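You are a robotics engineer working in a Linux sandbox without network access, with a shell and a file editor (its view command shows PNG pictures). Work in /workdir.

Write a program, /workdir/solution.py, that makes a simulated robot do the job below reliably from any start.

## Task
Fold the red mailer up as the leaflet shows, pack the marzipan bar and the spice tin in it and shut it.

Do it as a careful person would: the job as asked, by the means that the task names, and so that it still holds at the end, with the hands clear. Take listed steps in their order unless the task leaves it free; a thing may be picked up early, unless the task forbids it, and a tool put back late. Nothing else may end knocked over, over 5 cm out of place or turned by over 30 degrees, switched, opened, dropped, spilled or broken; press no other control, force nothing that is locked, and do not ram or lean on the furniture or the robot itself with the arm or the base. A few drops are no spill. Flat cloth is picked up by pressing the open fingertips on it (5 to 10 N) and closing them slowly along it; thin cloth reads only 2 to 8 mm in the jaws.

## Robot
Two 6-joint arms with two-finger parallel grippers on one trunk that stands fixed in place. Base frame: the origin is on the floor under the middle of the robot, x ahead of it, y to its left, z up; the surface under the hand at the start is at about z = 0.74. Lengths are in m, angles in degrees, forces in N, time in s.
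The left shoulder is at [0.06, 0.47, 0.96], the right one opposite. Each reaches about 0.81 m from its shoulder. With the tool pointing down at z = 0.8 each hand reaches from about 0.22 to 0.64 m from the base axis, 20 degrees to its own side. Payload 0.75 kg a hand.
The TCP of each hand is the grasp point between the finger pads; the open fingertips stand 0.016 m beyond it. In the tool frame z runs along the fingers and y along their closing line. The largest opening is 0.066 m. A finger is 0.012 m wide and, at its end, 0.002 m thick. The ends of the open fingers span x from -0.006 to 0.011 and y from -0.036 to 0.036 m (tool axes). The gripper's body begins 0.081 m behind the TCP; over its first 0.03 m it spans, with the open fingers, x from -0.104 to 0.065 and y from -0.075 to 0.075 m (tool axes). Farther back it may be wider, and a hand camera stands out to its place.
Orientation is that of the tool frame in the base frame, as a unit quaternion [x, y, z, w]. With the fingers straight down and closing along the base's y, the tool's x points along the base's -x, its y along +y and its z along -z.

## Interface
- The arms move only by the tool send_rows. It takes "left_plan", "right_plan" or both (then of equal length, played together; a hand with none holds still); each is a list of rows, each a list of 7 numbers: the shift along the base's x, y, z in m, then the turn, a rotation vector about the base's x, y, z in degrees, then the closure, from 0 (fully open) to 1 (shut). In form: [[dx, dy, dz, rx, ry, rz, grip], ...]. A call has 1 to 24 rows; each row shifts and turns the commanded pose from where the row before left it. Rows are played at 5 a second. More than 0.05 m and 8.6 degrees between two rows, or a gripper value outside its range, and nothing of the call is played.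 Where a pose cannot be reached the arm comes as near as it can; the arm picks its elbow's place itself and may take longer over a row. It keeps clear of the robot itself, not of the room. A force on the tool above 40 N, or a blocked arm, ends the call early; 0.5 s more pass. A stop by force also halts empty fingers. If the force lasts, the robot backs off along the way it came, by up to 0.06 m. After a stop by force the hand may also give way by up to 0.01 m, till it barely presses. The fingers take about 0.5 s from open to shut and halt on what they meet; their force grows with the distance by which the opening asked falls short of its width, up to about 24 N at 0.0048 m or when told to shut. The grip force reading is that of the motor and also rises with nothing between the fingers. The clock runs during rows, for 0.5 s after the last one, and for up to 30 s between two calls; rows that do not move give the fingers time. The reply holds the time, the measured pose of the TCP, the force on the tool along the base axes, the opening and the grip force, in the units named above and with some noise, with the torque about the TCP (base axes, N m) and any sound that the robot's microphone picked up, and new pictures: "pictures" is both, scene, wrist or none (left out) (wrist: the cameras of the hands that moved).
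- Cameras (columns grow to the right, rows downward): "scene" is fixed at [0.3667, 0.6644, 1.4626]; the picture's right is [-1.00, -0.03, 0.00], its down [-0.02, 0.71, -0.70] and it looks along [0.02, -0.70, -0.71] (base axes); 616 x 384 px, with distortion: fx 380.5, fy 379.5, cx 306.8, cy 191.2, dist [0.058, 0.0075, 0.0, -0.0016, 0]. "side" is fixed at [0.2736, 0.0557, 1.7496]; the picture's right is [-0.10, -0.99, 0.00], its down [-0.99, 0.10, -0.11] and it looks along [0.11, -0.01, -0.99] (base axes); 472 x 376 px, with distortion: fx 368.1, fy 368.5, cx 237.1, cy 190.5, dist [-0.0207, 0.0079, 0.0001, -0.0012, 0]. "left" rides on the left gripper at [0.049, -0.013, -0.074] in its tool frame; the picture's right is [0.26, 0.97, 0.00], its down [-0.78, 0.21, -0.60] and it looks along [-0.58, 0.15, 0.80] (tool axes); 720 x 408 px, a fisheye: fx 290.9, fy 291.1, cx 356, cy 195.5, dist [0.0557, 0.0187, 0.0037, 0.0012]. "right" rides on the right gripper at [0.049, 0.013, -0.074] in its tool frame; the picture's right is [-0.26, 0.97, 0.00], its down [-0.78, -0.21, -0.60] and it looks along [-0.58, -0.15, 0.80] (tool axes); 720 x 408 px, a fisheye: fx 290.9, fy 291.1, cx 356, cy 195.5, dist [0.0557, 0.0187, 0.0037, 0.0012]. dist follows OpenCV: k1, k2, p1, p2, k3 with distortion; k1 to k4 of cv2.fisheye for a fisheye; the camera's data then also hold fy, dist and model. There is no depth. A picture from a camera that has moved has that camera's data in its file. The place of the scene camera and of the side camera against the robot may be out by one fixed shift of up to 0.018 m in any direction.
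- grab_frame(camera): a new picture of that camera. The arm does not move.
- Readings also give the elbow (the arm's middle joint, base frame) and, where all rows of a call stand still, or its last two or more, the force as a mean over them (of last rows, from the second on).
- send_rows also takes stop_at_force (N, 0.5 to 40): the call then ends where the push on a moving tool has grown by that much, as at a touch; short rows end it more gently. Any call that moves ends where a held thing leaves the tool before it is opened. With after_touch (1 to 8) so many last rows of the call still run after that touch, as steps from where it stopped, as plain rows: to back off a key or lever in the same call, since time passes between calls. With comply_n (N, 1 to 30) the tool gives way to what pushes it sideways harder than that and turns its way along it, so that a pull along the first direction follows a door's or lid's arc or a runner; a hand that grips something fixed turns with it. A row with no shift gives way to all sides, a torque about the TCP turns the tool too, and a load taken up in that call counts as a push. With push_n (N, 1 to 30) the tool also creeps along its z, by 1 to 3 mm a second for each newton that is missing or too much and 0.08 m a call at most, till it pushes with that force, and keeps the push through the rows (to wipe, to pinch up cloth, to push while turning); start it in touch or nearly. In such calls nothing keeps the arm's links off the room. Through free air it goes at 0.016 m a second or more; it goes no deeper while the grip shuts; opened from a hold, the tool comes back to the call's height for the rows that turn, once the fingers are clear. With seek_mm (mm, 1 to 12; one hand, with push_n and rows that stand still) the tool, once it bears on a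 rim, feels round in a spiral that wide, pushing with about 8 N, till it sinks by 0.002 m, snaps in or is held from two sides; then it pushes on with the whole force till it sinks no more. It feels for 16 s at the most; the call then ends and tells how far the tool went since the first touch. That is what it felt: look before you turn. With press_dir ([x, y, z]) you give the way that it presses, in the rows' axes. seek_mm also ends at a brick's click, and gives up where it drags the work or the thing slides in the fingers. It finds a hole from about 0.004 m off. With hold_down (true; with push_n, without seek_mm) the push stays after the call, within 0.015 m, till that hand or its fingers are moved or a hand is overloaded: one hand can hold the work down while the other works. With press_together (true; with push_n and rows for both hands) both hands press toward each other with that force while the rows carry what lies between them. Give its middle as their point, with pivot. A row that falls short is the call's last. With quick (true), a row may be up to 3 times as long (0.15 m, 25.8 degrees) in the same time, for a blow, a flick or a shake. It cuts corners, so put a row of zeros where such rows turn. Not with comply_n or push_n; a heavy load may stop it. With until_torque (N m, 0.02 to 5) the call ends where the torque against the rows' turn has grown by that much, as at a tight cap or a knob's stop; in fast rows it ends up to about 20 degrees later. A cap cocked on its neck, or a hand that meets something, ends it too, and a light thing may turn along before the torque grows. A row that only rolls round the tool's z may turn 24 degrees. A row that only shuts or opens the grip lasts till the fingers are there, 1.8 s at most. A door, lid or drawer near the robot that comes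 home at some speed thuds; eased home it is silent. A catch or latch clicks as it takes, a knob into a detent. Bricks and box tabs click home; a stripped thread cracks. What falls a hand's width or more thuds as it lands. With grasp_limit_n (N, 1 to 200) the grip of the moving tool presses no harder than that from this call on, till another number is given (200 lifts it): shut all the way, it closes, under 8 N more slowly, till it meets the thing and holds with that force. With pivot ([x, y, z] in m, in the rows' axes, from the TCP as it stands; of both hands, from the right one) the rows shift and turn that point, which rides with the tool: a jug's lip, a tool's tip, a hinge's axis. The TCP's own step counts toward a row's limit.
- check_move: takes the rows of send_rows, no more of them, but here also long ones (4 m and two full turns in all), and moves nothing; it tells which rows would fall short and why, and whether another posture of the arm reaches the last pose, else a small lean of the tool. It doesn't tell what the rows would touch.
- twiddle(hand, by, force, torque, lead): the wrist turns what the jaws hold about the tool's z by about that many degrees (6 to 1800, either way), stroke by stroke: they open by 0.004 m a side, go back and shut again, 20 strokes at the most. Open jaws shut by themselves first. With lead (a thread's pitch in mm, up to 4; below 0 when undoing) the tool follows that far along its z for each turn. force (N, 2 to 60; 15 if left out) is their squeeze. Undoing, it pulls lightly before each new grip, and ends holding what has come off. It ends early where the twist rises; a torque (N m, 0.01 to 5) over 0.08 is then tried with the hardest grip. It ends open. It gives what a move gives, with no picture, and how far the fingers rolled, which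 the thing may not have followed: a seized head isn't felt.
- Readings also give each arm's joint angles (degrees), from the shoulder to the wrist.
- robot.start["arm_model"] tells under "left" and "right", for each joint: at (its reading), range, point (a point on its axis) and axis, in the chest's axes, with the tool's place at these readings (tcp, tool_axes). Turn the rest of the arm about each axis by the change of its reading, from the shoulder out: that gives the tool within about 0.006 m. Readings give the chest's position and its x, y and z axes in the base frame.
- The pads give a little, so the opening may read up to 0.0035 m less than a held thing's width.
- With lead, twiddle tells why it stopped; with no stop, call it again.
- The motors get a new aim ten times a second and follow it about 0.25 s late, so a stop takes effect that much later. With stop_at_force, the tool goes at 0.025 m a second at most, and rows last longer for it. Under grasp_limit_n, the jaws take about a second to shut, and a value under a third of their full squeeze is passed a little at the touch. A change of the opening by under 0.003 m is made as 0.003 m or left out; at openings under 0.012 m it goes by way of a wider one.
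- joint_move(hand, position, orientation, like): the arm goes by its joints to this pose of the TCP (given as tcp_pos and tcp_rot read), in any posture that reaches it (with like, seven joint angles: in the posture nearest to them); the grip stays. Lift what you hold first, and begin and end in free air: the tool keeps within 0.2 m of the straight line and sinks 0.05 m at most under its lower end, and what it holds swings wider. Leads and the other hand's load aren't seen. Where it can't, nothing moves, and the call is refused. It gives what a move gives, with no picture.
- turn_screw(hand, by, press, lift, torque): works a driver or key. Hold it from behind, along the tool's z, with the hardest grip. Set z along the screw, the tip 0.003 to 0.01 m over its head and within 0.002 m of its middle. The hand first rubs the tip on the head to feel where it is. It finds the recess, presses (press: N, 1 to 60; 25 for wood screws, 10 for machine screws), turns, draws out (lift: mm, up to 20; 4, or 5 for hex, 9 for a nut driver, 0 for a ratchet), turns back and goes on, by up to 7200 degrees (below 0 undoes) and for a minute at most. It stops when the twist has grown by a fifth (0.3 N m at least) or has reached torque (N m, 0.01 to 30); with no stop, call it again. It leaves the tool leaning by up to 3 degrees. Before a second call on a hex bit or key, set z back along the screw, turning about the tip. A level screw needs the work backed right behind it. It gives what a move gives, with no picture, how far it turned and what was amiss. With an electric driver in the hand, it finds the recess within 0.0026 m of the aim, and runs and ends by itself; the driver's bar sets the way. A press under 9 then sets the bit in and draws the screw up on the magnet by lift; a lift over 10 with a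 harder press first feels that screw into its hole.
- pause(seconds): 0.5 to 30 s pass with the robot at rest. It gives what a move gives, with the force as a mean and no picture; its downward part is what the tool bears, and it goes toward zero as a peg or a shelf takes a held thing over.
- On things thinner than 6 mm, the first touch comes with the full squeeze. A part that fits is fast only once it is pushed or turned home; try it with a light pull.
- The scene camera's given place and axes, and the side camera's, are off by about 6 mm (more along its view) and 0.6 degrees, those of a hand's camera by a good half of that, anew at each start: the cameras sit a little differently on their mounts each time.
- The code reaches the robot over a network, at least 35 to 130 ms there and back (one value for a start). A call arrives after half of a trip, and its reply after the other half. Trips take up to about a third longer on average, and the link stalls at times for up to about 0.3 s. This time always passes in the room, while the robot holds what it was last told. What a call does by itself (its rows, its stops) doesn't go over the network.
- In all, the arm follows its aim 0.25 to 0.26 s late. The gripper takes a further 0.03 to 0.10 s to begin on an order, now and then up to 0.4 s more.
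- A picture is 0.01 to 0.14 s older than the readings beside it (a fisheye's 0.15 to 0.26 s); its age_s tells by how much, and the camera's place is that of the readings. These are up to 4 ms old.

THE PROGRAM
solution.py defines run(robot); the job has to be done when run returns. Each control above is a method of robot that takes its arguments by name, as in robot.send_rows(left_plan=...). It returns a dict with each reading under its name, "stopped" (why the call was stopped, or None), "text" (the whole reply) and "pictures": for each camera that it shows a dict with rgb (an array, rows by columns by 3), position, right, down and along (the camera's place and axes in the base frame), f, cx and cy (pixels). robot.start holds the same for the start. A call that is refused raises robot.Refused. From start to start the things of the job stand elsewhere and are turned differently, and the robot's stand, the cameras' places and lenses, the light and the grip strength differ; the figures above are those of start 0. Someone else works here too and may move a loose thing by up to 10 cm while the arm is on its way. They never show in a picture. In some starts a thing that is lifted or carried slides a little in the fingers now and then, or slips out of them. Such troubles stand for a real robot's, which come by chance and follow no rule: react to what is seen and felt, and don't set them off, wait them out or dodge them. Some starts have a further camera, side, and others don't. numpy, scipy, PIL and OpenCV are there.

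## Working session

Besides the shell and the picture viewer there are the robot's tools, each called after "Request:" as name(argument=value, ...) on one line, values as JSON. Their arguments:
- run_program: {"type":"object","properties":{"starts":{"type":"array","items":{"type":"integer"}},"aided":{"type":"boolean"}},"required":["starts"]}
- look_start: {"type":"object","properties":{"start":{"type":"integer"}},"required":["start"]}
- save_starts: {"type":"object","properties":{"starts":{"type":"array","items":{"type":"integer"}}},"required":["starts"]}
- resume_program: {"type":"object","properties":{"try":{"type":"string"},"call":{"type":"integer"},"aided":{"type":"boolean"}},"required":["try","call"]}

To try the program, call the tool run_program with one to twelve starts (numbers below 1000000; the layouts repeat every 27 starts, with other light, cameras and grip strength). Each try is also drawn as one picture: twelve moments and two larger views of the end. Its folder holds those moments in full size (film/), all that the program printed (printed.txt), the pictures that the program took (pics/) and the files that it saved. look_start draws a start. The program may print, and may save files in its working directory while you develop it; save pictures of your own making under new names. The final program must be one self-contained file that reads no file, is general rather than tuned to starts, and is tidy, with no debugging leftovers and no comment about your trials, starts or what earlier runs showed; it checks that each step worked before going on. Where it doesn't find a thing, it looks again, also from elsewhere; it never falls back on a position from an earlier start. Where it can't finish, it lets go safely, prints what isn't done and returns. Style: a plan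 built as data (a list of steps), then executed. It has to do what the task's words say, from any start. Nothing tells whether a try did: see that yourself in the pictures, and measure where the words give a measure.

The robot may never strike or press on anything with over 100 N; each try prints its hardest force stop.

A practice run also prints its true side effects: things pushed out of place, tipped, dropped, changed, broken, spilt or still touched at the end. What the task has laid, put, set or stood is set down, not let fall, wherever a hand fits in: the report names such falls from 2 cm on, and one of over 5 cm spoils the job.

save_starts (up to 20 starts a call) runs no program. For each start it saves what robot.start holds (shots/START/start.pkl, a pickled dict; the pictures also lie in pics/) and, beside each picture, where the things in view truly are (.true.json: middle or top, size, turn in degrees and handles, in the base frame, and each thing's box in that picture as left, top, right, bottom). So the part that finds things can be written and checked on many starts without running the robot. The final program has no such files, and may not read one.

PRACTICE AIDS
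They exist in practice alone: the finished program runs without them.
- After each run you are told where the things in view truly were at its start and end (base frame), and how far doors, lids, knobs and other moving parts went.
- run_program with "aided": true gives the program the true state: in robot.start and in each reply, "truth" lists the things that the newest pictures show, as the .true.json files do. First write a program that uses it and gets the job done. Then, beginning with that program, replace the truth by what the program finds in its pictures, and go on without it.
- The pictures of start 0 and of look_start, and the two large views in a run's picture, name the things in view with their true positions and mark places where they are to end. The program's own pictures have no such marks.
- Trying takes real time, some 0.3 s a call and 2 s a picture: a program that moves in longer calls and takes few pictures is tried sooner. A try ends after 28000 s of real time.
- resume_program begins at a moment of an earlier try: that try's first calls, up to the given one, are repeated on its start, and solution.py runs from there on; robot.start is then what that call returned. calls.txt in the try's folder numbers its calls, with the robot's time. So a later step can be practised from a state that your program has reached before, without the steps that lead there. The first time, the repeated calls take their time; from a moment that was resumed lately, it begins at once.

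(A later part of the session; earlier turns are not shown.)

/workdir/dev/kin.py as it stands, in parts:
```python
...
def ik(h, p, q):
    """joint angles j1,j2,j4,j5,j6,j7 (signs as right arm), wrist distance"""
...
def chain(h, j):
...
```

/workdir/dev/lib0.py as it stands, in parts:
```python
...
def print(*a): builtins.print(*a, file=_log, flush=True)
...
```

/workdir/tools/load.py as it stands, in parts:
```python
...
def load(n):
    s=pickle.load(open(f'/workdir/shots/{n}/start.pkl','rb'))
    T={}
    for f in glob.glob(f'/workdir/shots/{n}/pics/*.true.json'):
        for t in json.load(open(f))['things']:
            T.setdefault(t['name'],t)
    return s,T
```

View /workdir/start0/pics/000_scene.png

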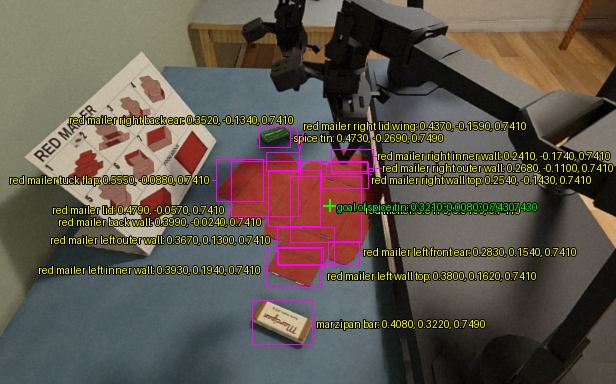

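```bash
cd /workdir; cat dev/e5.py dev/e6.py dev/e7.py tools/*; ls out runs/010_start5 runs/010_start5/*/ | head -80; cat shots/5/pics/*side.true.json | head -c 5000
```

```text
import time
def run(robot):
    R = Rig(robot); t0=time.time(); rng=np.random.default_rng(1)
    R.go(left=([0.33,0.2,0.95],DOWN,0), right=([0.33,-0.2,0.95],DOWN,0))
    for k in range(9):
        T={}
        for h,sg in (('left',1),('right',-1)):
            while True:
                p=np.array([rng.uniform(0.3,0.45),sg*rng.uniform(0.11,0.2),rng.uniform(0.85,0.9)])
                q=rx(-sg*rng.uniform(-5,50))*ry(rng.uniform(-25,30))*rz(-sg*rng.uniform(-20,70))*DOWN
                j,d=ik(h,p,q)
                if d<0.58 and j[4]>25 and j[4]<115: break
            T[h]=(p,q,0)
        R.go(**T,hold=1,kw=dict(pictures='wrist'))
        T={h:(v[0]+rng.normal(0,0.012,3),Rot.from_rotvec(rng.normal(0,3,3),degrees=True)*v[1],0) for h,v in T.items()}
        R.go(**T,n=3,hold=1)
        print(time.time()-t0, t0)
def run(robot):
    R = Rig(robot)
    m=[t for t in robot.start['truth'] if t['name']=='red mailer'][0]
    c=np.array(m['centre'][:2]+[0.74]); Y=rz(m['yaw']+90)
    els={318:(35,),353:(55,),335:(85,)}[round(c[0]*1000)]
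    e=np.radians(65); qR = Y*tool([0,np.cos(e),-np.sin(e)], y=[0,1,0])
    def tcp(tip,q,y=0): return c+Y.apply(tip)-q.apply([0.003,y,0.016])
    def pos(h): return np.array(R.last[h+'_tcp_pos'])
    def ang(r): return {SHORT[t['name'][11:]]:t['now'] for t in r['truth'] if 'now' in t}
    def rel(h,d,g=None,**k):
        r=R.go(**{h:(R.p[h]+Y.apply(d)/1000,None,g)},**k); a=ang(r)
        print('    tip',((Y.inv().apply(pos(h)+Rot.from_quat(r[h+'_tcp_rot']).apply([0.003,0.034,0.016])-c))*1000).round(1),tr(r)[:28],[a.get(x) for x in ('Lo','Lt','Li')]); return r
    for el in els:
        e=np.radians(el); qL = Y*tool([0,-np.cos(e),-np.sin(e)], y=[0,1,0])
        R.go(right=(tcp([0,-0.01,0.04],qR),qR,1), left=(tcp([0,0.243,0.04],qL,0.034),qL,0))
        R.go(right=(tcp([0,-0.01,-0.008],qR),qR,1), left=(tcp([0,0.243,0.008],qL,0.034),qL,0), n=4, hold=1)
        R.grab('left','l0')
        for i in range(10):
            z=pos('left')[2]; rel('left',[0,0,-3])
            if z-pos('left')[2]<0.0012: break
        rel('left',[0,0,5])
        for i in range(10):
            p=pos('left'); rel('left',[0,-4,0])
            if i>1 and np.linalg.norm(p-pos('left'))<0.002: break
        R.grab('left','l1')
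        for i in range(9): r=rel('left',[0,-0.7,3])
        R.grab('left','l2')
        for i in range(5): r=rel('left',[0,-4,1])
        R.grab('left','l3')
def run(robot):
    R = Rig(robot); resume(R)
    c=np.array([0.318,-0.026,0.74]); Y=rz(-7); qL=R.q['left']; off=np.array([0.003,0.034,0.016])
    def pos(h): return np.array(R.last[h+'_tcp_pos'])
    def ang(r): return {SHORT[t['name'][11:]]:t['now'] for t in r['truth'] if 'now' in t}
    def rep(r,tag=''):
        a=ang(r); print('    tip',tag,((Y.inv().apply(pos('left')+Rot.from_quat(r['left_tcp_rot']).apply(off)-c))*1000).round(1),tr(r)[:28],[a.get(x) for x in ('Lo','Lt','Li')]); return a
    def to(tip,g=None,q=None,tag='',**k):
        q=R.q['left'] if q is None else q
        return rep(R.go(left=(c+Y.apply(np.array(tip)/1000)-q.apply(off),q,g),**k),tag)
    t0=Y.inv().apply(R.p['left']+qL.apply(off)-c)*1000; print('cmd tip',t0)
    H=np.array([171.,5.]); x=t0[0]
    for th,r in ((24,53),(32,55),(40,57),(48,58),(56,59),(64,60)):
        a=to([x+4,H[0]+r*np.cos(np.radians(th)),H[1]+5+r*np.sin(np.radians(th))],n=2,tag=str(th))
    R.grab('left','l0')
    to([x,H[0]+85*np.cos(np.radians(th)),H[1]+5+85*np.sin(np.radians(th))],n=3,tag='release')
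    for i in range(3): rep(robot.pause(seconds=1.5),'wait')
    to([0,255,50],n=3); to([0,250,8],n=3)
    R.grab('left','l1')
    to([0,200,8],n=5,tag='under')
    R.grab('left','l2')
import sys; sys.path.insert(0,'/workdir/tools')
for f in ('lib0','kin','cam'): exec(open(f'/workdir/dev/{f}.py').read())
from load import load
import builtins; print=builtins.print
import pickle, json, glob, numpy as np
def load(n):
    s=pickle.load(open(f'/workdir/shots/{n}/start.pkl','rb'))
    T={}
    for f in glob.glob(f'/workdir/shots/{n}/pics/*.true.json'):
        for t in json.load(open(f))['things']:
            T.setdefault(t['name'],t)
    return s,T
cd /workdir; cat dev/lib0.py dev/kin.py dev/cam.py "$@" > solution.py; echo 'print("."*3000)' >/dev/null
import sys,pickle,numpy as np
run,call=sys.argv[1],int(sys.argv[2])
t=[float(l.split()[1]) for l in open(run+'/calls.txt') if l.split()[0]==str(call)][0]
H=pickle.load(open(run+'/hist.pkl','rb'))
c=[c for c,r in H if r['time_s']<=t+0.06][-1]
open('/workdir/dev/state.py','w').write('STATE='+repr({h:(v[0].tolist(),v[1].tolist(),v[2]) for h,v in c.items()})+'''
def resume(R):
    for h,(p,q,g) in STATE.items(): R.p[h]=np.array(p); R.q[h]=Rot.from_quat(q); R.g[h]=g
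''')
print(t,c)
import sys,re,glob
for d in sorted(glob.glob('/workdir/runs/*'))[-int(sys.argv[1]):]:
    print(d); L=open(d+'/log.txt').read().split('\n')
    for i,l in enumerate(L):
        if l.startswith('    tip'):
            m=re.search(r'F \[.*',L[i-1]); print(re.sub(r'\s+',' ',l), m.group(0) if m else '')
        elif l[:2] not in ('l ','r '): print(l)
# usage: v.sh cam skip cols  -> out/a.png of last run
cd /workdir; d=$(ls -d runs/* | tail -1)
python3 - "$d" "$@" <<'P'
import cv2,numpy as np,glob,sys
d,cam,skip,cols=sys.argv[1],sys.argv[2],int(sys.argv[3]),int(sys.argv[4])
f=sorted(x for x in glob.glob(d+'/pics/*.png') if any(x.endswith(c+'.png') for c in cam.split(',')))[skip:]
ims=[]
for x in f:
    im=cv2.imread(x)
    if im.shape[1]==720: im=im[::-1,::-1]
    o=np.zeros((408,720,3),np.uint8); o[:im.shape[0],:im.shape[1]]=im[:408,:720]
    cv2.putText(o,x.split('/')[-1][:-4],(5,20),0,0.6,(0,255,255),2); ims.append(o)
while len(ims)%cols: ims.append(np.zeros_like(ims[0]))
g=np.vstack([np.hstack(ims[i:i+cols]) for i in range(0,len(ims),cols)])
if g.shape[1]>1600: g=cv2.resize(g,None,fx=1600/g.shape[1],fy=1600/g.shape[1],interpolation=cv2.INTER_AREA)
cv2.imwrite('out/a.png',g)
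P
out:
a.png
avg.png
err.pkl
fits.pkl
half.pkl
scenes0.png
scenes1.png
scenes2.png
sides.png

runs/010_start5:
calls.txt
film
film.png
hist.pkl
l0.pkl
l1.pkl
l2.pkl
log.txt
pics
printed.txt
solution.py

runs/010_start5/film/:
00_0s.png
01_5s.png
02_5s.png
03_11s.png
04_16s.png
05_22s.png
06_22s.png
07_28s.png
08_33s.png
09_40s.png
10_40s.png
11_40s.png

runs/010_start5/pics/:
039_left.json
039_left.png
047_left.json
047_left.png
050_left.json
050_left.png
{"time_s": 0.0, "things": [{"name": "red mailer", "centre": [0.318, -0.026, 0.741], "size": [0.196, 0.113, 0.003], "yaw": -97.0, "tilt": 0, "foot_top_z": [0.74, 0.743], "box": [191, 220, 269, 315]}, {"name": "marzipan bar", "centre": [0.429, 0.366, 0.749], "size": [0.11, 0.045, 0.018], "yaw": -18.0, "tilt": 0, "foot_top_z": [0.74, 0.758]}, {"name": "red mailer inside", "top": [0.322, -0.026, 0.743], "size": [0.152, 0.086], "yaw": -97.0}, {"name": "spice tin", "centre": [0.493, -0.297, 0.749], "size": [0.086, 0.053, 0.018], "yaw": 163.0, "tilt": 0, "foot_top_z": [0.74, 0.758], "box": [345, 293, 389, 328]}, {"name": "red mailer left wall top", "centre": [0.337, 0.138, 0.741], "moves": "turns", "axis": [0.99, -0.12, 0.0], "pivot": [0.337, 0.134, 0.741], "now": 0.0, "shut_open": [90.0, 0.0], "box": [178, 198, 217, 221]}, {"name": "red mailer left outer wall", "centre": [0.333, 0.103, 0.741], "moves": "turns", "axis": [0.99, -0.12, 0.0], "pivot": [0.329, 0.072, 0.741], "now": -0.0, "shut_open": [90.0, 0.0], "box": [178, 199, 231, 243]}, {"name": "red mailer left inner wall", "centre": [0.341, 0.172, 0.741], "handles": [[0.344, 0.195, 0.741]], "moves": "turns", "axis": [0.99, -0.12, 0.0], "pivot": [0.338, 0.141, 0.741], "now": 0.0, "shut_open": [90.0, 0.0], "box": [168, 186, 215, 219]}, {"name": "red mailer left front ear", "centre":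 [0.246, 0.104, 0.741], "handles": [[0.252, 0.123, 0.741]], "moves": "turns", "axis": [0.99, -0.12, 0.0], "pivot": [0.241, 0.079, 0.741], "now": -0.0, "shut_open": [90.0, 0.0], "box": [165, 228, 190, 257]}, {"name": "red mailer left back ear", "centre": [0.418, 0.083, 0.741], "handles": [[0.416, 0.103, 0.741]], "moves": "turns", "axis": [0.99, -0.12, 0.0], "pivot": [0.417, 0.058, 0.741], "now": 0.0, "shut_open": [90.0, 0.0], "box": [223, 195, 253, 220]}, {"name": "red mailer front wall", "centre": [0.231, -0.015, 0.741], "moves": "turns", "axis": [0.12, 0.99, 0.0], "pivot": [0.262, -0.019, 0.741], "now": 0.0, "shut_open": [90.0, 0.0], "box": [169, 244, 232, 329]}, {"name": "red mailer back wall", "centre": [0.405, -0.036, 0.741], "moves": "turns", "axis": [-0.12, -0.99, 0.0], "pivot": [0.374, -0.032, 0.741], "now": -0.0, "shut_open": [90.0, 0.0], "box": [231, 208, 275, 249]}, {"name": "red mailer left lid wing", "centre": [0.504, 0.063, 0.741], "handles": [[0.518, 0.084, 0.741]], "moves": "turns", "axis": [0.99, -0.12, 0.0], "pivot": [0.5, 0.04, 0.741], "now": 0.0, "shut_open": [90.0, 0.0], "box": [254, 178, 289, 210]}, {"name": "red mailer right outer wall", "centre": [0.302, -0.155, 0.741], "moves": "turns", "axis": [-0.99, 0.12, 0.0], "pivot": [0.306, -0.123, 0.741], "now": -0.0, "shut_open": [90.0, 0.0], "box": [233, 291, 274, 341]}, {"name": "red mailer right wall top", "centre": [0.298, -0.189, 0.741], "moves": "turns", "axis": [-0.99, 0.12, 0.0], "pivot": [0.298, -0.186, 0.741], "now": 0.0, "shut_open": [90.0, 0.0], "box": [249, 334, 257, 343]}, {"name": "red mailer right inner wall", "centre": [0.294, -0.223, 0.741], "handles": [[0.291, -0.247, 0.741]], "moves": "turns", "axis": [-0.99, 0.12, 0.0], "pivot": [0.298, -0.193, 0.741], "now": 0.0, "shut_open": [90.0,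 0.0], "box": [251, 338, 281, 367]}, {"name": "red mailer right back ear", "centre": [0.389, -0.155, 0.741], "handles": [[0.383, -0.174, 0.741]], "moves": "turns", "axis": [-0.99, 0.12, 0.0], "pivot": [0.394, -0.131, 0.741], "now": 0.0, "shut_open": [90.0, 0.0]}]}
```

```bash
cd /workdir; ls runs/00{3,4,5,6,7,9}*/pics | head -100; cat runs/010_start5/log.txt; cat runs/010_start5/printed.txt | head -50
```

```text
runs/003_start0/pics:
000_left.json
000_left.png
000_right.json
000_right.png
000_scene.json
000_scene.png
000_side.json
000_side.png
002_right.json
002_right.png
004_right.json
004_right.png
006_right.json
006_right.png
009_right.json
009_right.png
011_right.json
011_right.png
014_left.json
014_left.png
015_right.json
015_right.png
017_side.json
017_side.png
018_scene.json
018_scene.png

runs/004_start2/pics:
000_left.json
000_left.png
000_right.json
000_right.png
000_scene.json
000_scene.png
000_side.json
000_side.png
006_right.json
006_right.png
008_right.json
008_right.png
011_right.json
011_right.png
013_right.json
013_right.png
015_right.json
015_right.png
018_right.json
018_right.png
022_right.json
022_right.png
024_right.json
024_right.png
028_left.json
028_left.png
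030_left.json
030_left.png
032_left.json
032_left.png
035_left.json
035_left.png

runs/005_start2/pics:
000_left.json
000_left.png
000_right.json
000_right.png
000_scene.json
000_scene.png
000_side.json
000_side.png
011_side.json
011_side.png
019_left.json
019_left.png
031_left.json
031_left.png
032_side.json
032_side.png

runs/006_start5/pics:
000_left.json
000_left.png
000_right.json
000_right.png
000_scene.json
000_scene.png
000_side.json
000_side.png
003_side.json
003_side.png
011_left.json
011_left.png
021_left.json
021_left.png

runs/007_start5/pics:
032_left.json
032_left.png
040_left.json
cmd tip [  0.  204.7  28. ]
l cmd [351. 185. 809.] err [ 7.4 12.1 -3.1] rot [0.2 0.2 2.5] F [4.1, 5.2, -5.9] w 0.066
    tip 24 [  9.4 232.3  28.5] [0.32, -0.021, 0.741] -97.0  [0.1, 9.9, 10.0]
l cmd [351. 183. 816.] err [ 7.1 11.8 -3.2] rot [0.  0.4 2.5] F [5.7, 3.5, -7.0] w 0.066
    tip 32 [  9.1 230.1  36. ] [0.32, -0.021, 0.741] -97.0  [2.5, 10.9, 10.7]
l cmd [350. 180. 824.] err [ 7.  12.5 -4.1] rot [-0.1  0.4  2.4] F [3.1, 4.8, -6.7] w 0.066
    tip 40 [  8.9 227.8  42.6] [0.32, -0.021, 0.741] -97.0  [4.5, 12.2, 11.9]
l cmd [350. 175. 830.] err [ 6.8 12.7 -2.4] rot [-0.3  0.5  2.4] F [3.0, 6.6, -4.8] w 0.066
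    tip 48 [  8.6 222.8  50.7] [0.32, -0.021, 0.741] -97.0  [4.5, 17.5, 14.9]
l cmd [349. 169. 836.] err [-5.4  2.2 -3.3] rot [-0.2  1.3  0.5] F [-0.2, 0.1, -6.3] w 0.066
    tip 56 [ -2.5 205.3  55.6] [0.32, -0.021, 0.741] -97.0  [0.0, 4.4, -1.6]
l cmd [348. 163. 841.] err [-6.6  3.3 -5.4] rot [-0.   1.7  0.6] F [-0.1, 0.6, -7.6] w 0.066
    tip 64 [ -4.1 199.6  58.7] [0.32, -0.021, 0.741] -97.0  [0.0, 4.4, -1.6]
l cmd [346. 174. 863.] err [-2.4 -0.8 -3.4] rot [-0.2  0.8  0.5] F [6.4, -5.4, -7.2] w 0.066
    tip release [ -2.8 207.   83. ] [0.32, -0.021, 0.741] -97.0  [0.0, 4.4, -1.6]
    tip wait [ -2.8 207.   83. ] [0.32, -0.021, 0.741] -97.0  [0.0, 4.4, -1.6]
    tip wait [ -2.8 206.9  83. ] [0.32, -0.02, 0.741] -97.0 0 [0.0, 4.4, -1.6]
    tip wait [ -2.8 206.9  83. ] [0.32, -0.02, 0.741] -97.0 0 [0.0, 4.4, -1.6]
l cmd [351. 220. 827.] err [ 0.1 -1.   7.1] rot [-0.8 -0.1  0.7] F [0.8, -1.7, 2.6] w 0.066
    tip  [  0.3 253.5  57. ] [0.32, -0.02, 0.741] -97.0 0 [0.0, 4.4, -1.6]
l cmd [351. 215. 785.] err [-4.6  2.2  6.2] rot [-0.6  0.6  0.5] F [-5.7, 2.2, 4.9] w 0.066
    tip  [ -5.2 251.1  14.1] [0.32, -0.02, 0.741] -97.0 0 [0.0, 4.4, -1.6]
l cmd [345. 166. 785.] err [-4.8  2.   5. ] rot [-0.6  0.4  0.2] F [-4.4, 3.2, 5.4] w 0.066
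    tip under [ -5.2 201.   12.9] [0.32, -0.02, 0.741] -97.0 0 [0.0, 4.4, -1.6]
```

View /workdir/runs/010_start5/film.png

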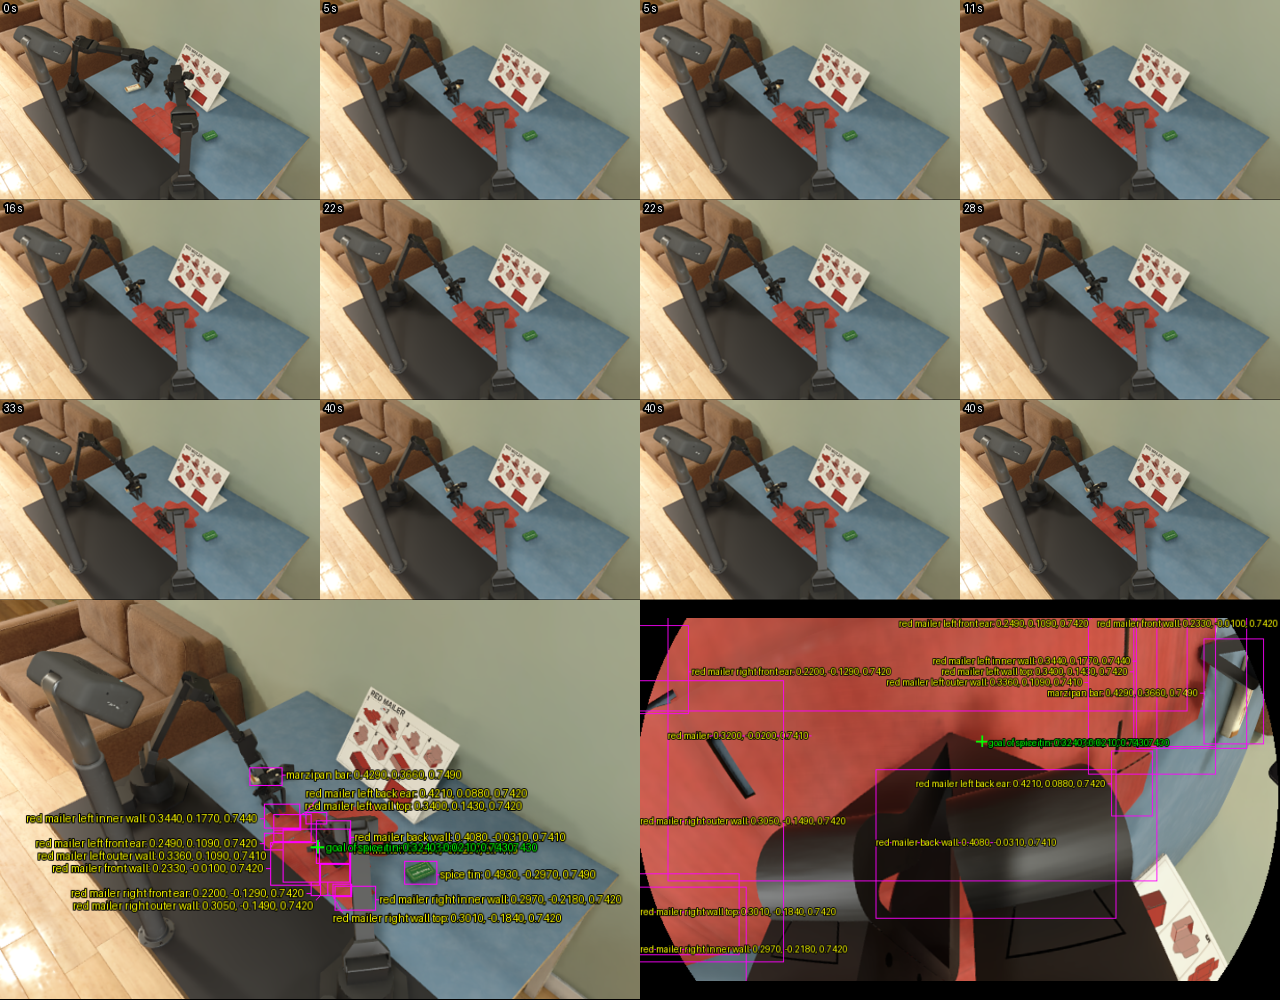

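```bash
cd /workdir; python3 - <<'P'
import cv2,glob,numpy as np
f=sorted(glob.glob('runs/003_start0/pics/0*_right.png'))[1:]
ims=[cv2.imread(x)[::-1,::-1] for x in f][:6]
g=np.vstack([np.hstack(ims[i:i+2]) for i in range(0,6,2)])
cv2.imwrite('out/a.png',g)
P
```

```text
(no output)
```

View /workdir/out/a.png

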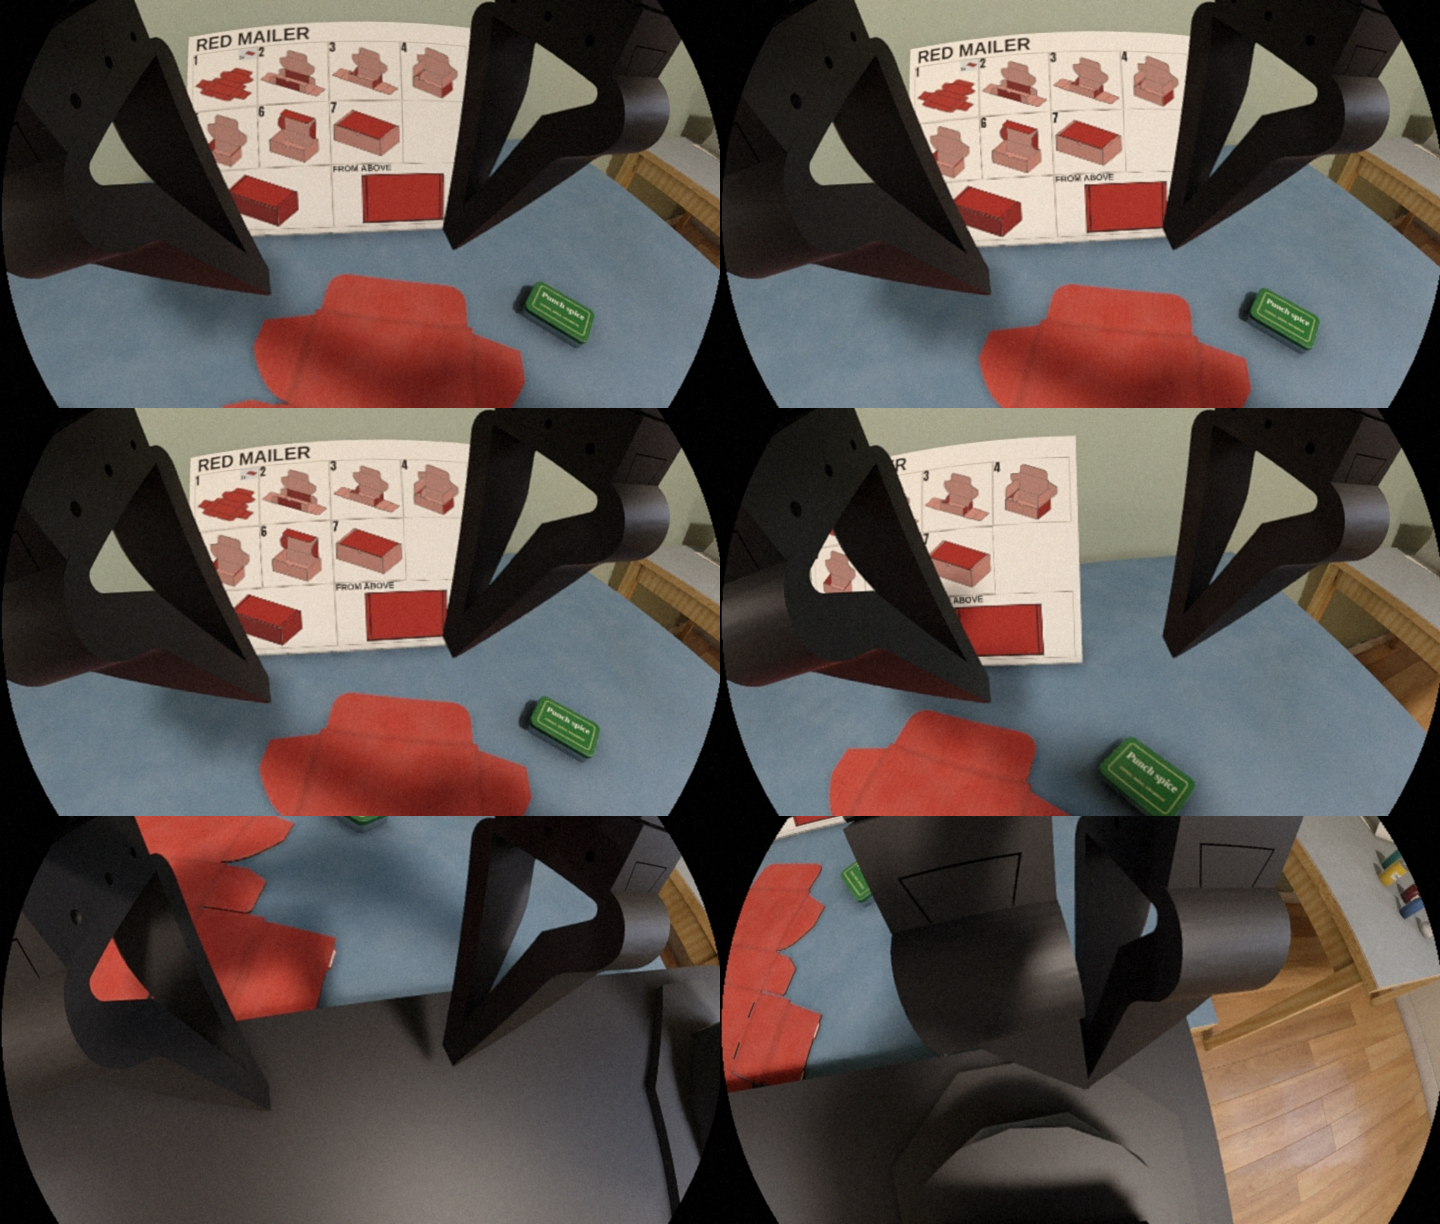

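```bash
cd /workdir; cat > /tmp/k.py <<'P'
exec(open('/workdir/tools/common.py').read())
import glob
E=[];T=[];S=[];Q=[]
for d in sorted(glob.glob('runs/*/hist.pkl')):
    H=pickle.load(open(d,'rb'))
    for c,r in H:
        if r['stopped']: break
        for h in ('left','right'):
            qc,dd=ik(h,c[h][0],Rot.from_quat(c[h][1]))
            if dd>0.59: continue
            qm,_=ik(h,np.array(r[h+'_tcp_pos']),Rot.from_quat(r[h+'_tcp_rot']))
            p,R,J=chain(h,qm)
            E.append(qc-qm); T.append(J.T@np.r_[r[h+'_ft_force'],r[h+'_torque']]); S.append(d+h); Q.append(qm)
E=np.array(E);T=np.array(T);S=np.array(S);Q=np.array(Q)
for s in np.unique(S):
    k=S==s
    if k.sum()<8: continue
    o=[]
    for j in range(6):
        A=np.c_[E[k,j],np.ones(k.sum())]; x=np.linalg.lstsq(A,T[k,j],rcond=None)[0]
        o.append('%6.3f %5.2f (%.2f)'%(x[0],x[1],np.std(A@x-T[k,j])))
    print(s[5:16],s[-5:],k.sum(),' | '.join(o))
r=H[-1][1]; print({k:v for k,v in r.items() if k not in('pictures','truth')})
for n in range(27):
    s,T=load(n); print(n,T['red mailer']['foot_top_z'],s['chest position'],[k for k in T if 'mailer' not in k], end=' | ' if n%2==0 else '\n')
P
python3 /tmp/k.py
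```

```text
008_start20 lleft 19  1.039  0.34 (0.76) | -0.556 -0.09 (0.85) | -2.467 -1.12 (2.20) |  0.132 -0.19 (0.26) |  0.573  0.06 (1.76) |  0.029  0.04 (0.05)
008_start20 right 19  1.319 -0.72 (0.68) | -0.136  0.37 (0.60) | -3.438  0.27 (2.00) | -0.087 -0.03 (0.22) |  0.442  0.19 (1.94) |  0.048 -0.01 (0.04)
008_start5/ lleft 19  0.243  0.09 (0.79) | -0.763 -0.05 (0.73) | -3.327 -1.21 (1.75) |  0.075 -0.13 (0.26) |  1.267  0.29 (1.57) |  0.035  0.04 (0.05)
008_start5/ right 19  0.054 -0.23 (0.85) | -0.054  0.66 (0.58) | -3.726 -1.21 (2.04) | -0.032 -0.02 (0.30) |  1.345  0.45 (2.04) |  0.066 -0.03 (0.05)
008_start6/ lleft 19  0.184  0.10 (1.01) | -0.371  0.06 (0.95) | -3.153 -1.25 (2.52) |  0.139 -0.17 (0.32) |  0.193 -0.01 (1.95) |  0.034  0.03 (0.05)
008_start6/ right 19 -0.019 -0.26 (0.72) |  0.181  0.71 (0.56) | -4.108 -0.76 (2.02) | -0.030 -0.04 (0.31) |  0.796  0.53 (2.09) |  0.028 -0.00 (0.05)
009_start20 lleft 28 -1.118 -0.61 (0.50) | -2.466  1.68 (0.45) | -3.938 -2.63 (0.85) | -0.425  0.79 (0.37) | -2.966 -1.11 (0.52) |  0.011  0.02 (0.07)
009_start20 right 28 -0.261  0.09 (0.34) | -4.698  1.57 (0.31) | -0.034 -1.80 (0.30) | -0.056  0.25 (0.07) |  0.800 -0.05 (0.11) | -0.022 -0.05 (0.03)
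009_start5/ lleft 29 -1.155 -0.40 (1.50) | -2.636  1.18 (0.76) | -2.292 -1.26 (0.82) | -0.864  1.03 (0.47) | -3.202 -1.91 (0.97) | -0.105  0.05 (0.09)
009_start5/ right 29 -2.273 -0.20 (0.36) | -3.593 -0.43 (1.69) | -3.404 -5.35 (0.28) | -0.021  0.09 (0.06) | -4.661  4.56 (0.38) |  0.019 -0.02 (0.05)
010_start5/ lleft 10 -1.293 -0.26 (0.61) | -2.148  1.50 (0.40) | -3.165 -2.56 (0.39) | -0.983  1.07 (0.38) | -3.624 -1.60 (0.49) | -0.107 -0.01 (0.05)
010_start5/ right 10  1.083 -0.30 (0.32) | -3.924  0.32 (0.29) | -1.332 -2.84 (0.13) | -0.009  0.11 (0.05) | -0.720  1.56 (0.11) | -0.011 -0.04 (0.01)
{'stopped': None, 'text': "time_s: 39.6\nleft_tcp_pos: [0.3398, 0.1678, 0.79]\nleft_tcp_rot: [0.051, 0.883, -0.466, -0.03]\nleft_ft_force: [-4.4, 3.2, 5.4]\nleft_torque: [-0.16, 0.07, -0.25]\nleft_gripper_width: 0.066\nleft_gripper_force: 0.1\nleft_joint angles: [24.8, 33.1, 0.0, 124.1, 90.9, 51.9, -61.6]\nleft_elbow: [0.254, 0.3801, 1.1789]\nright_tcp_pos: [0.3212, -0.0419, 0.7608]\nright_tcp_rot: [0.063, 0.971, 0.228, 0.023]\nright_ft_force: [-4.8, -9.5, 20.5]\nright_torque: [-0.09, 0.27, 0.17]\nright_gripper_width: 0.0\nright_gripper_force: 23.3\nright_joint angles: [54.0, 36.1, 0.0, 103.3, 35.8, 20.1, 29.8]\nright_elbow: [0.192, -0.2878, 1.167]\nleft joints allow a turn about the tool's z of: [110.0, -230.0]\nchest position: [-0.0003, -0.0001, 0.9599]\nchest axes: [[1.0, 0.0, 0.0003], [0.0, 1.0, 0.0001], [-0.0003, -0.0001, 1.0]]", 'time_s': 39.6, 'left_tcp_pos': [0.3398, 0.1678, 0.79], 'left_tcp_rot': [0.051, 0.883, -0.466, -0.03], 'left_ft_force': [-4.4, 3.2, 5.4], 'left_torque': [-0.16, 0.07, -0.25], 'left_gripper_width': 0.066, 'left_gripper_force': 0.1, 'left_joint angles': [24.8, 33.1, 0.0, 124.1, 90.9, 51.9, -61.6], 'left_elbow': [0.254, 0.3801, 1.1789], 'right_tcp_pos':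 [0.3212, -0.0419, 0.7608], 'right_tcp_rot': [0.063, 0.971, 0.228, 0.023], 'right_ft_force': [-4.8, -9.5, 20.5], 'right_torque': [-0.09, 0.27, 0.17], 'right_gripper_width': 0.0, 'right_gripper_force': 23.3, 'right_joint angles': [54.0, 36.1, 0.0, 103.3, 35.8, 20.1, 29.8], 'right_elbow': [0.192, -0.2878, 1.167], "left joints allow a turn about the tool's z of": [110.0, -230.0], 'chest position': [-0.0003, -0.0001, 0.9599], 'chest axes': [[1.0, 0.0, 0.0003], [0.0, 1.0, 0.0001], [-0.0003, -0.0001, 1.0]]}
0 [0.74, 0.743] [-0.0001, 0.0001, 0.9599] ['marzipan bar', 'spice tin'] | 1 [0.74, 0.743] [0.0, 0.0001, 0.9601] ['marzipan bar', 'spice tin']
2 [0.74, 0.743] [0.0, 0.0001, 0.9602] ['marzipan bar', 'spice tin'] | 3 [0.74, 0.743] [0.0001, 0.0001, 0.9601] ['marzipan bar', 'spice tin']
4 [0.74, 0.743] [-0.0001, 0.0001, 0.9601] ['marzipan bar', 'spice tin'] | 5 [0.74, 0.743] [0.0, -0.0, 0.9599] ['marzipan bar', 'spice tin']
6 [0.74, 0.743] [0.0002, -0.0, 0.9598] ['marzipan bar', 'spice tin'] | 7 [0.74, 0.743] [-0.0002, -0.0, 0.9599] ['marzipan bar', 'spice tin']
8 [0.74, 0.743] [-0.0, 0.0001, 0.9601] ['marzipan bar', 'spice tin'] | 9 [0.74, 0.743] [-0.0, 0.0, 0.9602] ['marzipan bar', 'spice tin']
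10 [0.74, 0.743] [-0.0002, 0.0, 0.96] ['marzipan bar', 'spice tin'] | 11 [0.74, 0.743] [-0.0001, -0.0002, 0.9601] ['marzipan bar', 'spice tin']
12 [0.74, 0.743] [0.0001, 0.0001, 0.9599] ['marzipan bar', 'spice tin'] | 13 [0.74, 0.743] [-0.0, 0.0, 0.9599] ['marzipan bar', 'spice tin']
14 [0.74, 0.743] [-0.0001, -0.0, 0.96] ['marzipan bar', 'spice tin'] | 15 [0.74, 0.743] [0.0, -0.0, 0.96] ['marzipan bar', 'spice tin']
16 [0.74, 0.743] [0.0001, -0.0001, 0.9601] ['marzipan bar', 'spice tin'] | 17 [0.74, 0.743] [-0.0, -0.0001, 0.9601] ['marzipan bar', 'spice tin']
18 [0.74, 0.743] [0.0001, -0.0001, 0.9601] ['marzipan bar', 'spice tin'] | 19 [0.74, 0.743] [0.0001, 0.0001, 0.9602] ['marzipan bar', 'spice tin']
20 [0.74, 0.743] [0.0, -0.0001, 0.9599] ['marzipan bar', 'spice tin'] | 21 [0.74, 0.743] [0.0001, 0.0, 0.9599] ['marzipan bar', 'spice tin']
22 [0.74, 0.743] [-0.0002, 0.0001, 0.9599] ['marzipan bar', 'spice tin'] | 23 [0.74, 0.743] [-0.0001, -0.0001, 0.9599] ['marzipan bar', 'spice tin']
24 [0.74, 0.743] [-0.0, 0.0, 0.96] ['marzipan bar', 'spice tin'] | 25 [0.74, 0.743] [-0.0002, 0.0001, 0.96] ['marzipan bar', 'spice tin']
26 [0.74, 0.743] [-0.0001, -0.0001, 0.9597] ['marzipan bar', 'spice tin'] | 
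```

```bash
cd /workdir; cat > /tmp/k.py <<'P'
exec(open('/workdir/tools/common.py').read())
import glob
D=[]
for d in sorted(glob.glob('runs/*/hist.pkl')):
    H=pickle.load(open(d,'rb'))
    for c,r in H:
        if r['stopped']: break
        for h in ('left','right'):
            qc,dd=ik(h,c[h][0],Rot.from_quat(c[h][1]))
            if dd>0.59: continue
            qm,_=ik(h,np.array(r[h+'_tcp_pos']),Rot.from_quat(r[h+'_tcp_rot']))
            p,R,J=chain(h,qm)
            D.append((d[5:16]+h,qc-qm,J,np.array(r[h+'_ft_force']),np.array(r[h+'_torque'])))
for s in sorted({d[0] for d in D}):
    X=[d for d in D if d[0]==s]
    for name,f in (('pinv',lambda J:np.linalg.pinv(J[:3].T)),('full',lambda J:np.linalg.inv(J.T)[:3]),('w.3',lambda J:np.linalg.solve(J@J.T+np.diag([0,0,0,1,1,1])*1.0,J)[:3])):
        A=np.vstack([np.c_[f(J)*e,f(J)[:,1:3]] for _,e,J,F,T in X]); b=np.concatenate([x[3] for x in X])
        x=np.linalg.lstsq(A,b,rcond=None)[0]; print(s,len(X),name,x.round(2),'rms %.2f of %.2f'%(np.std(A@x-b),np.std(b)))
P
python3 /tmp/k.py
```

```text
008_start20left 19 pinv [-1.79 -2.16 -4.23 -3.97 -2.   -0.   -0.08 -1.5 ] rms 4.62 of 6.12
008_start20left 19 full [-0.16 -2.71 -1.28 -0.07  0.5   0.05 -0.33 -0.49] rms 3.81 of 6.12
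008_start20left 19 w.3 [ 0.28 -2.73 -2.71 -1.91 -2.06 -1.7  -0.03 -0.96] rms 4.33 of 6.12
008_start20right 19 pinv [-2.87 -2.09 -6.87 -3.89 -3.36 -0.    0.91 -0.27] rms 3.54 of 6.31
008_start20right 19 full [ 0.49 -3.47 -0.45  0.68 -0.14 -0.55 -0.07  0.33] rms 3.00 of 6.31
008_start20right 19 w.3 [-0.97 -3.06 -3.67 -4.4  -3.26 -3.96  1.06  0.68] rms 3.35 of 6.31
008_start5/left 19 pinv [-4.05 -2.32 -5.75 -5.   -1.86  0.    0.11 -1.66] rms 4.00 of 5.99
008_start5/left 19 full [-0.17 -2.52 -1.91  0.19  0.35 -0.05 -0.06 -0.66] rms 3.01 of 5.99
008_start5/left 19 w.3 [-1.1  -2.7  -3.89 -2.54 -1.93 -1.8   0.2  -1.08] rms 3.67 of 5.99
008_start5/right 19 pinv [-4.21 -2.26 -8.2  -5.65 -4.63  0.    0.65 -3.14] rms 3.28 of 7.23
008_start5/right 19 full [-0.2  -2.94 -0.91  0.17  0.28 -0.16 -0.26 -0.22] rms 3.38 of 7.23
008_start5/right 19 w.3 [-0.92 -3.23 -4.22 -3.46 -4.24 -3.28  0.51 -1.08] rms 3.25 of 7.23
008_start6/left 19 pinv [-5.36 -2.41 -7.04 -5.96 -5.23 -0.    1.17 -2.73] rms 4.64 of 6.61
008_start6/left 19 full [-1.33 -2.47 -1.93 -0.38  1.48  0.3  -0.12 -0.83] rms 4.57 of 6.61
008_start6/left 19 w.3 [-0.28 -2.88 -3.71 -0.62 -4.46 -0.69  1.11 -1.19] rms 4.71 of 6.61
008_start6/right 19 pinv [-2.81 -1.92 -9.53 -1.82 -4.83  0.    1.4  -3.38] rms 2.69 of 6.98
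008_start6/right 19 full [-0.6  -2.75 -1.44  0.89  0.75 -0.3  -0.05 -0.35] rms 3.19 of 6.98
008_start6/right 19 w.3 [ 1.13 -3.01 -4.86 -0.9  -4.08 -4.    1.45 -0.78] rms 3.03 of 6.98
009_start20left 28 pinv [-1.24 -2.22 -3.   -0.94 -4.16 -0.    2.13 -1.94] rms 1.46 of 4.84
009_start20left 28 full [-0.97 -2.25 -2.56 -0.31 -0.16  0.02  0.85 -1.91] rms 1.88 of 4.84
009_start20left 28 w.3 [-1.08 -2.07 -3.08 -1.55 -5.38 -1.01  2.09 -1.75] rms 1.55 of 4.84
009_start20right 28 pinv [ 1.99 -2.37  4.94  3.91  9.32 -0.   -1.2   0.64] rms 0.71 of 5.44
009_start20right 28 full [-3.83 -2.33 -1.72 -2.16  2.76  1.32 -1.04 -2.49] rms 0.79 of 5.44
009_start20right 28 w.3 [-1.9   1.14  0.07 -5.64 11.76 -2.66 -4.91 -1.87] rms 0.71 of 5.44
009_start5/left 29 pinv [-1.29 -2.91 -1.62 -0.45 -2.09  0.    1.84 -0.65] rms 3.15 of 8.65
009_start5/left 29 full [-1.14 -2.46 -2.18  0.08 -0.73  0.08  0.52 -1.71] rms 3.12 of 8.65
009_start5/left 29 w.3 [-1.23 -2.92 -2.32  0.49 -1.04 -0.16  1.48 -1.45] rms 3.11 of 8.65
009_start5/right 29 pinv [  1.36  -3.13  -8.67   2.07  -3.27   0.    -2.14 -11.08] rms 3.44 of 14.72
009_start5/right 29 full [-2.6  -3.61 -3.23  0.07  2.25  0.09  0.52 -4.23] rms 3.53 of 14.72
009_start5/right 29 w.3 [ -0.32  -1.45  -3.89  13.41 -78.94  15.83 -29.27  -8.2 ] rms 2.82 of 14.72
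010_start5/left 10 pinv [-1.42 -2.34 -2.86  1.46 -2.34 -0.    2.16 -2.96] rms 1.07 of 4.75
010_start5/left 10 full [-1.12 -2.05 -2.39 -0.48 -0.46 -0.09  1.09 -2.21] rms 0.85 of 4.75
010_start5/left 10 w.3 [-1.21 -2.29 -3.06 -0.35 -0.38 -1.28  1.65 -2.57] rms 0.95 of 4.75
010_start5/right 10 pinv [-2.26 -3.71 -3.84 -8.51 -4.27  0.   -1.03 -3.99] rms 0.52 of 13.88
010_start5/right 10 full [-5.44 -6.34 -0.94 -0.63  1.54  0.4   5.78 -2.19] rms 0.69 of 13.88
010_start5/right 10 w.3 [-3.96 -4.89 -1.97  1.88 -6.65 -0.33 -0.28 -4.17] rms 0.63 of 13.88
```

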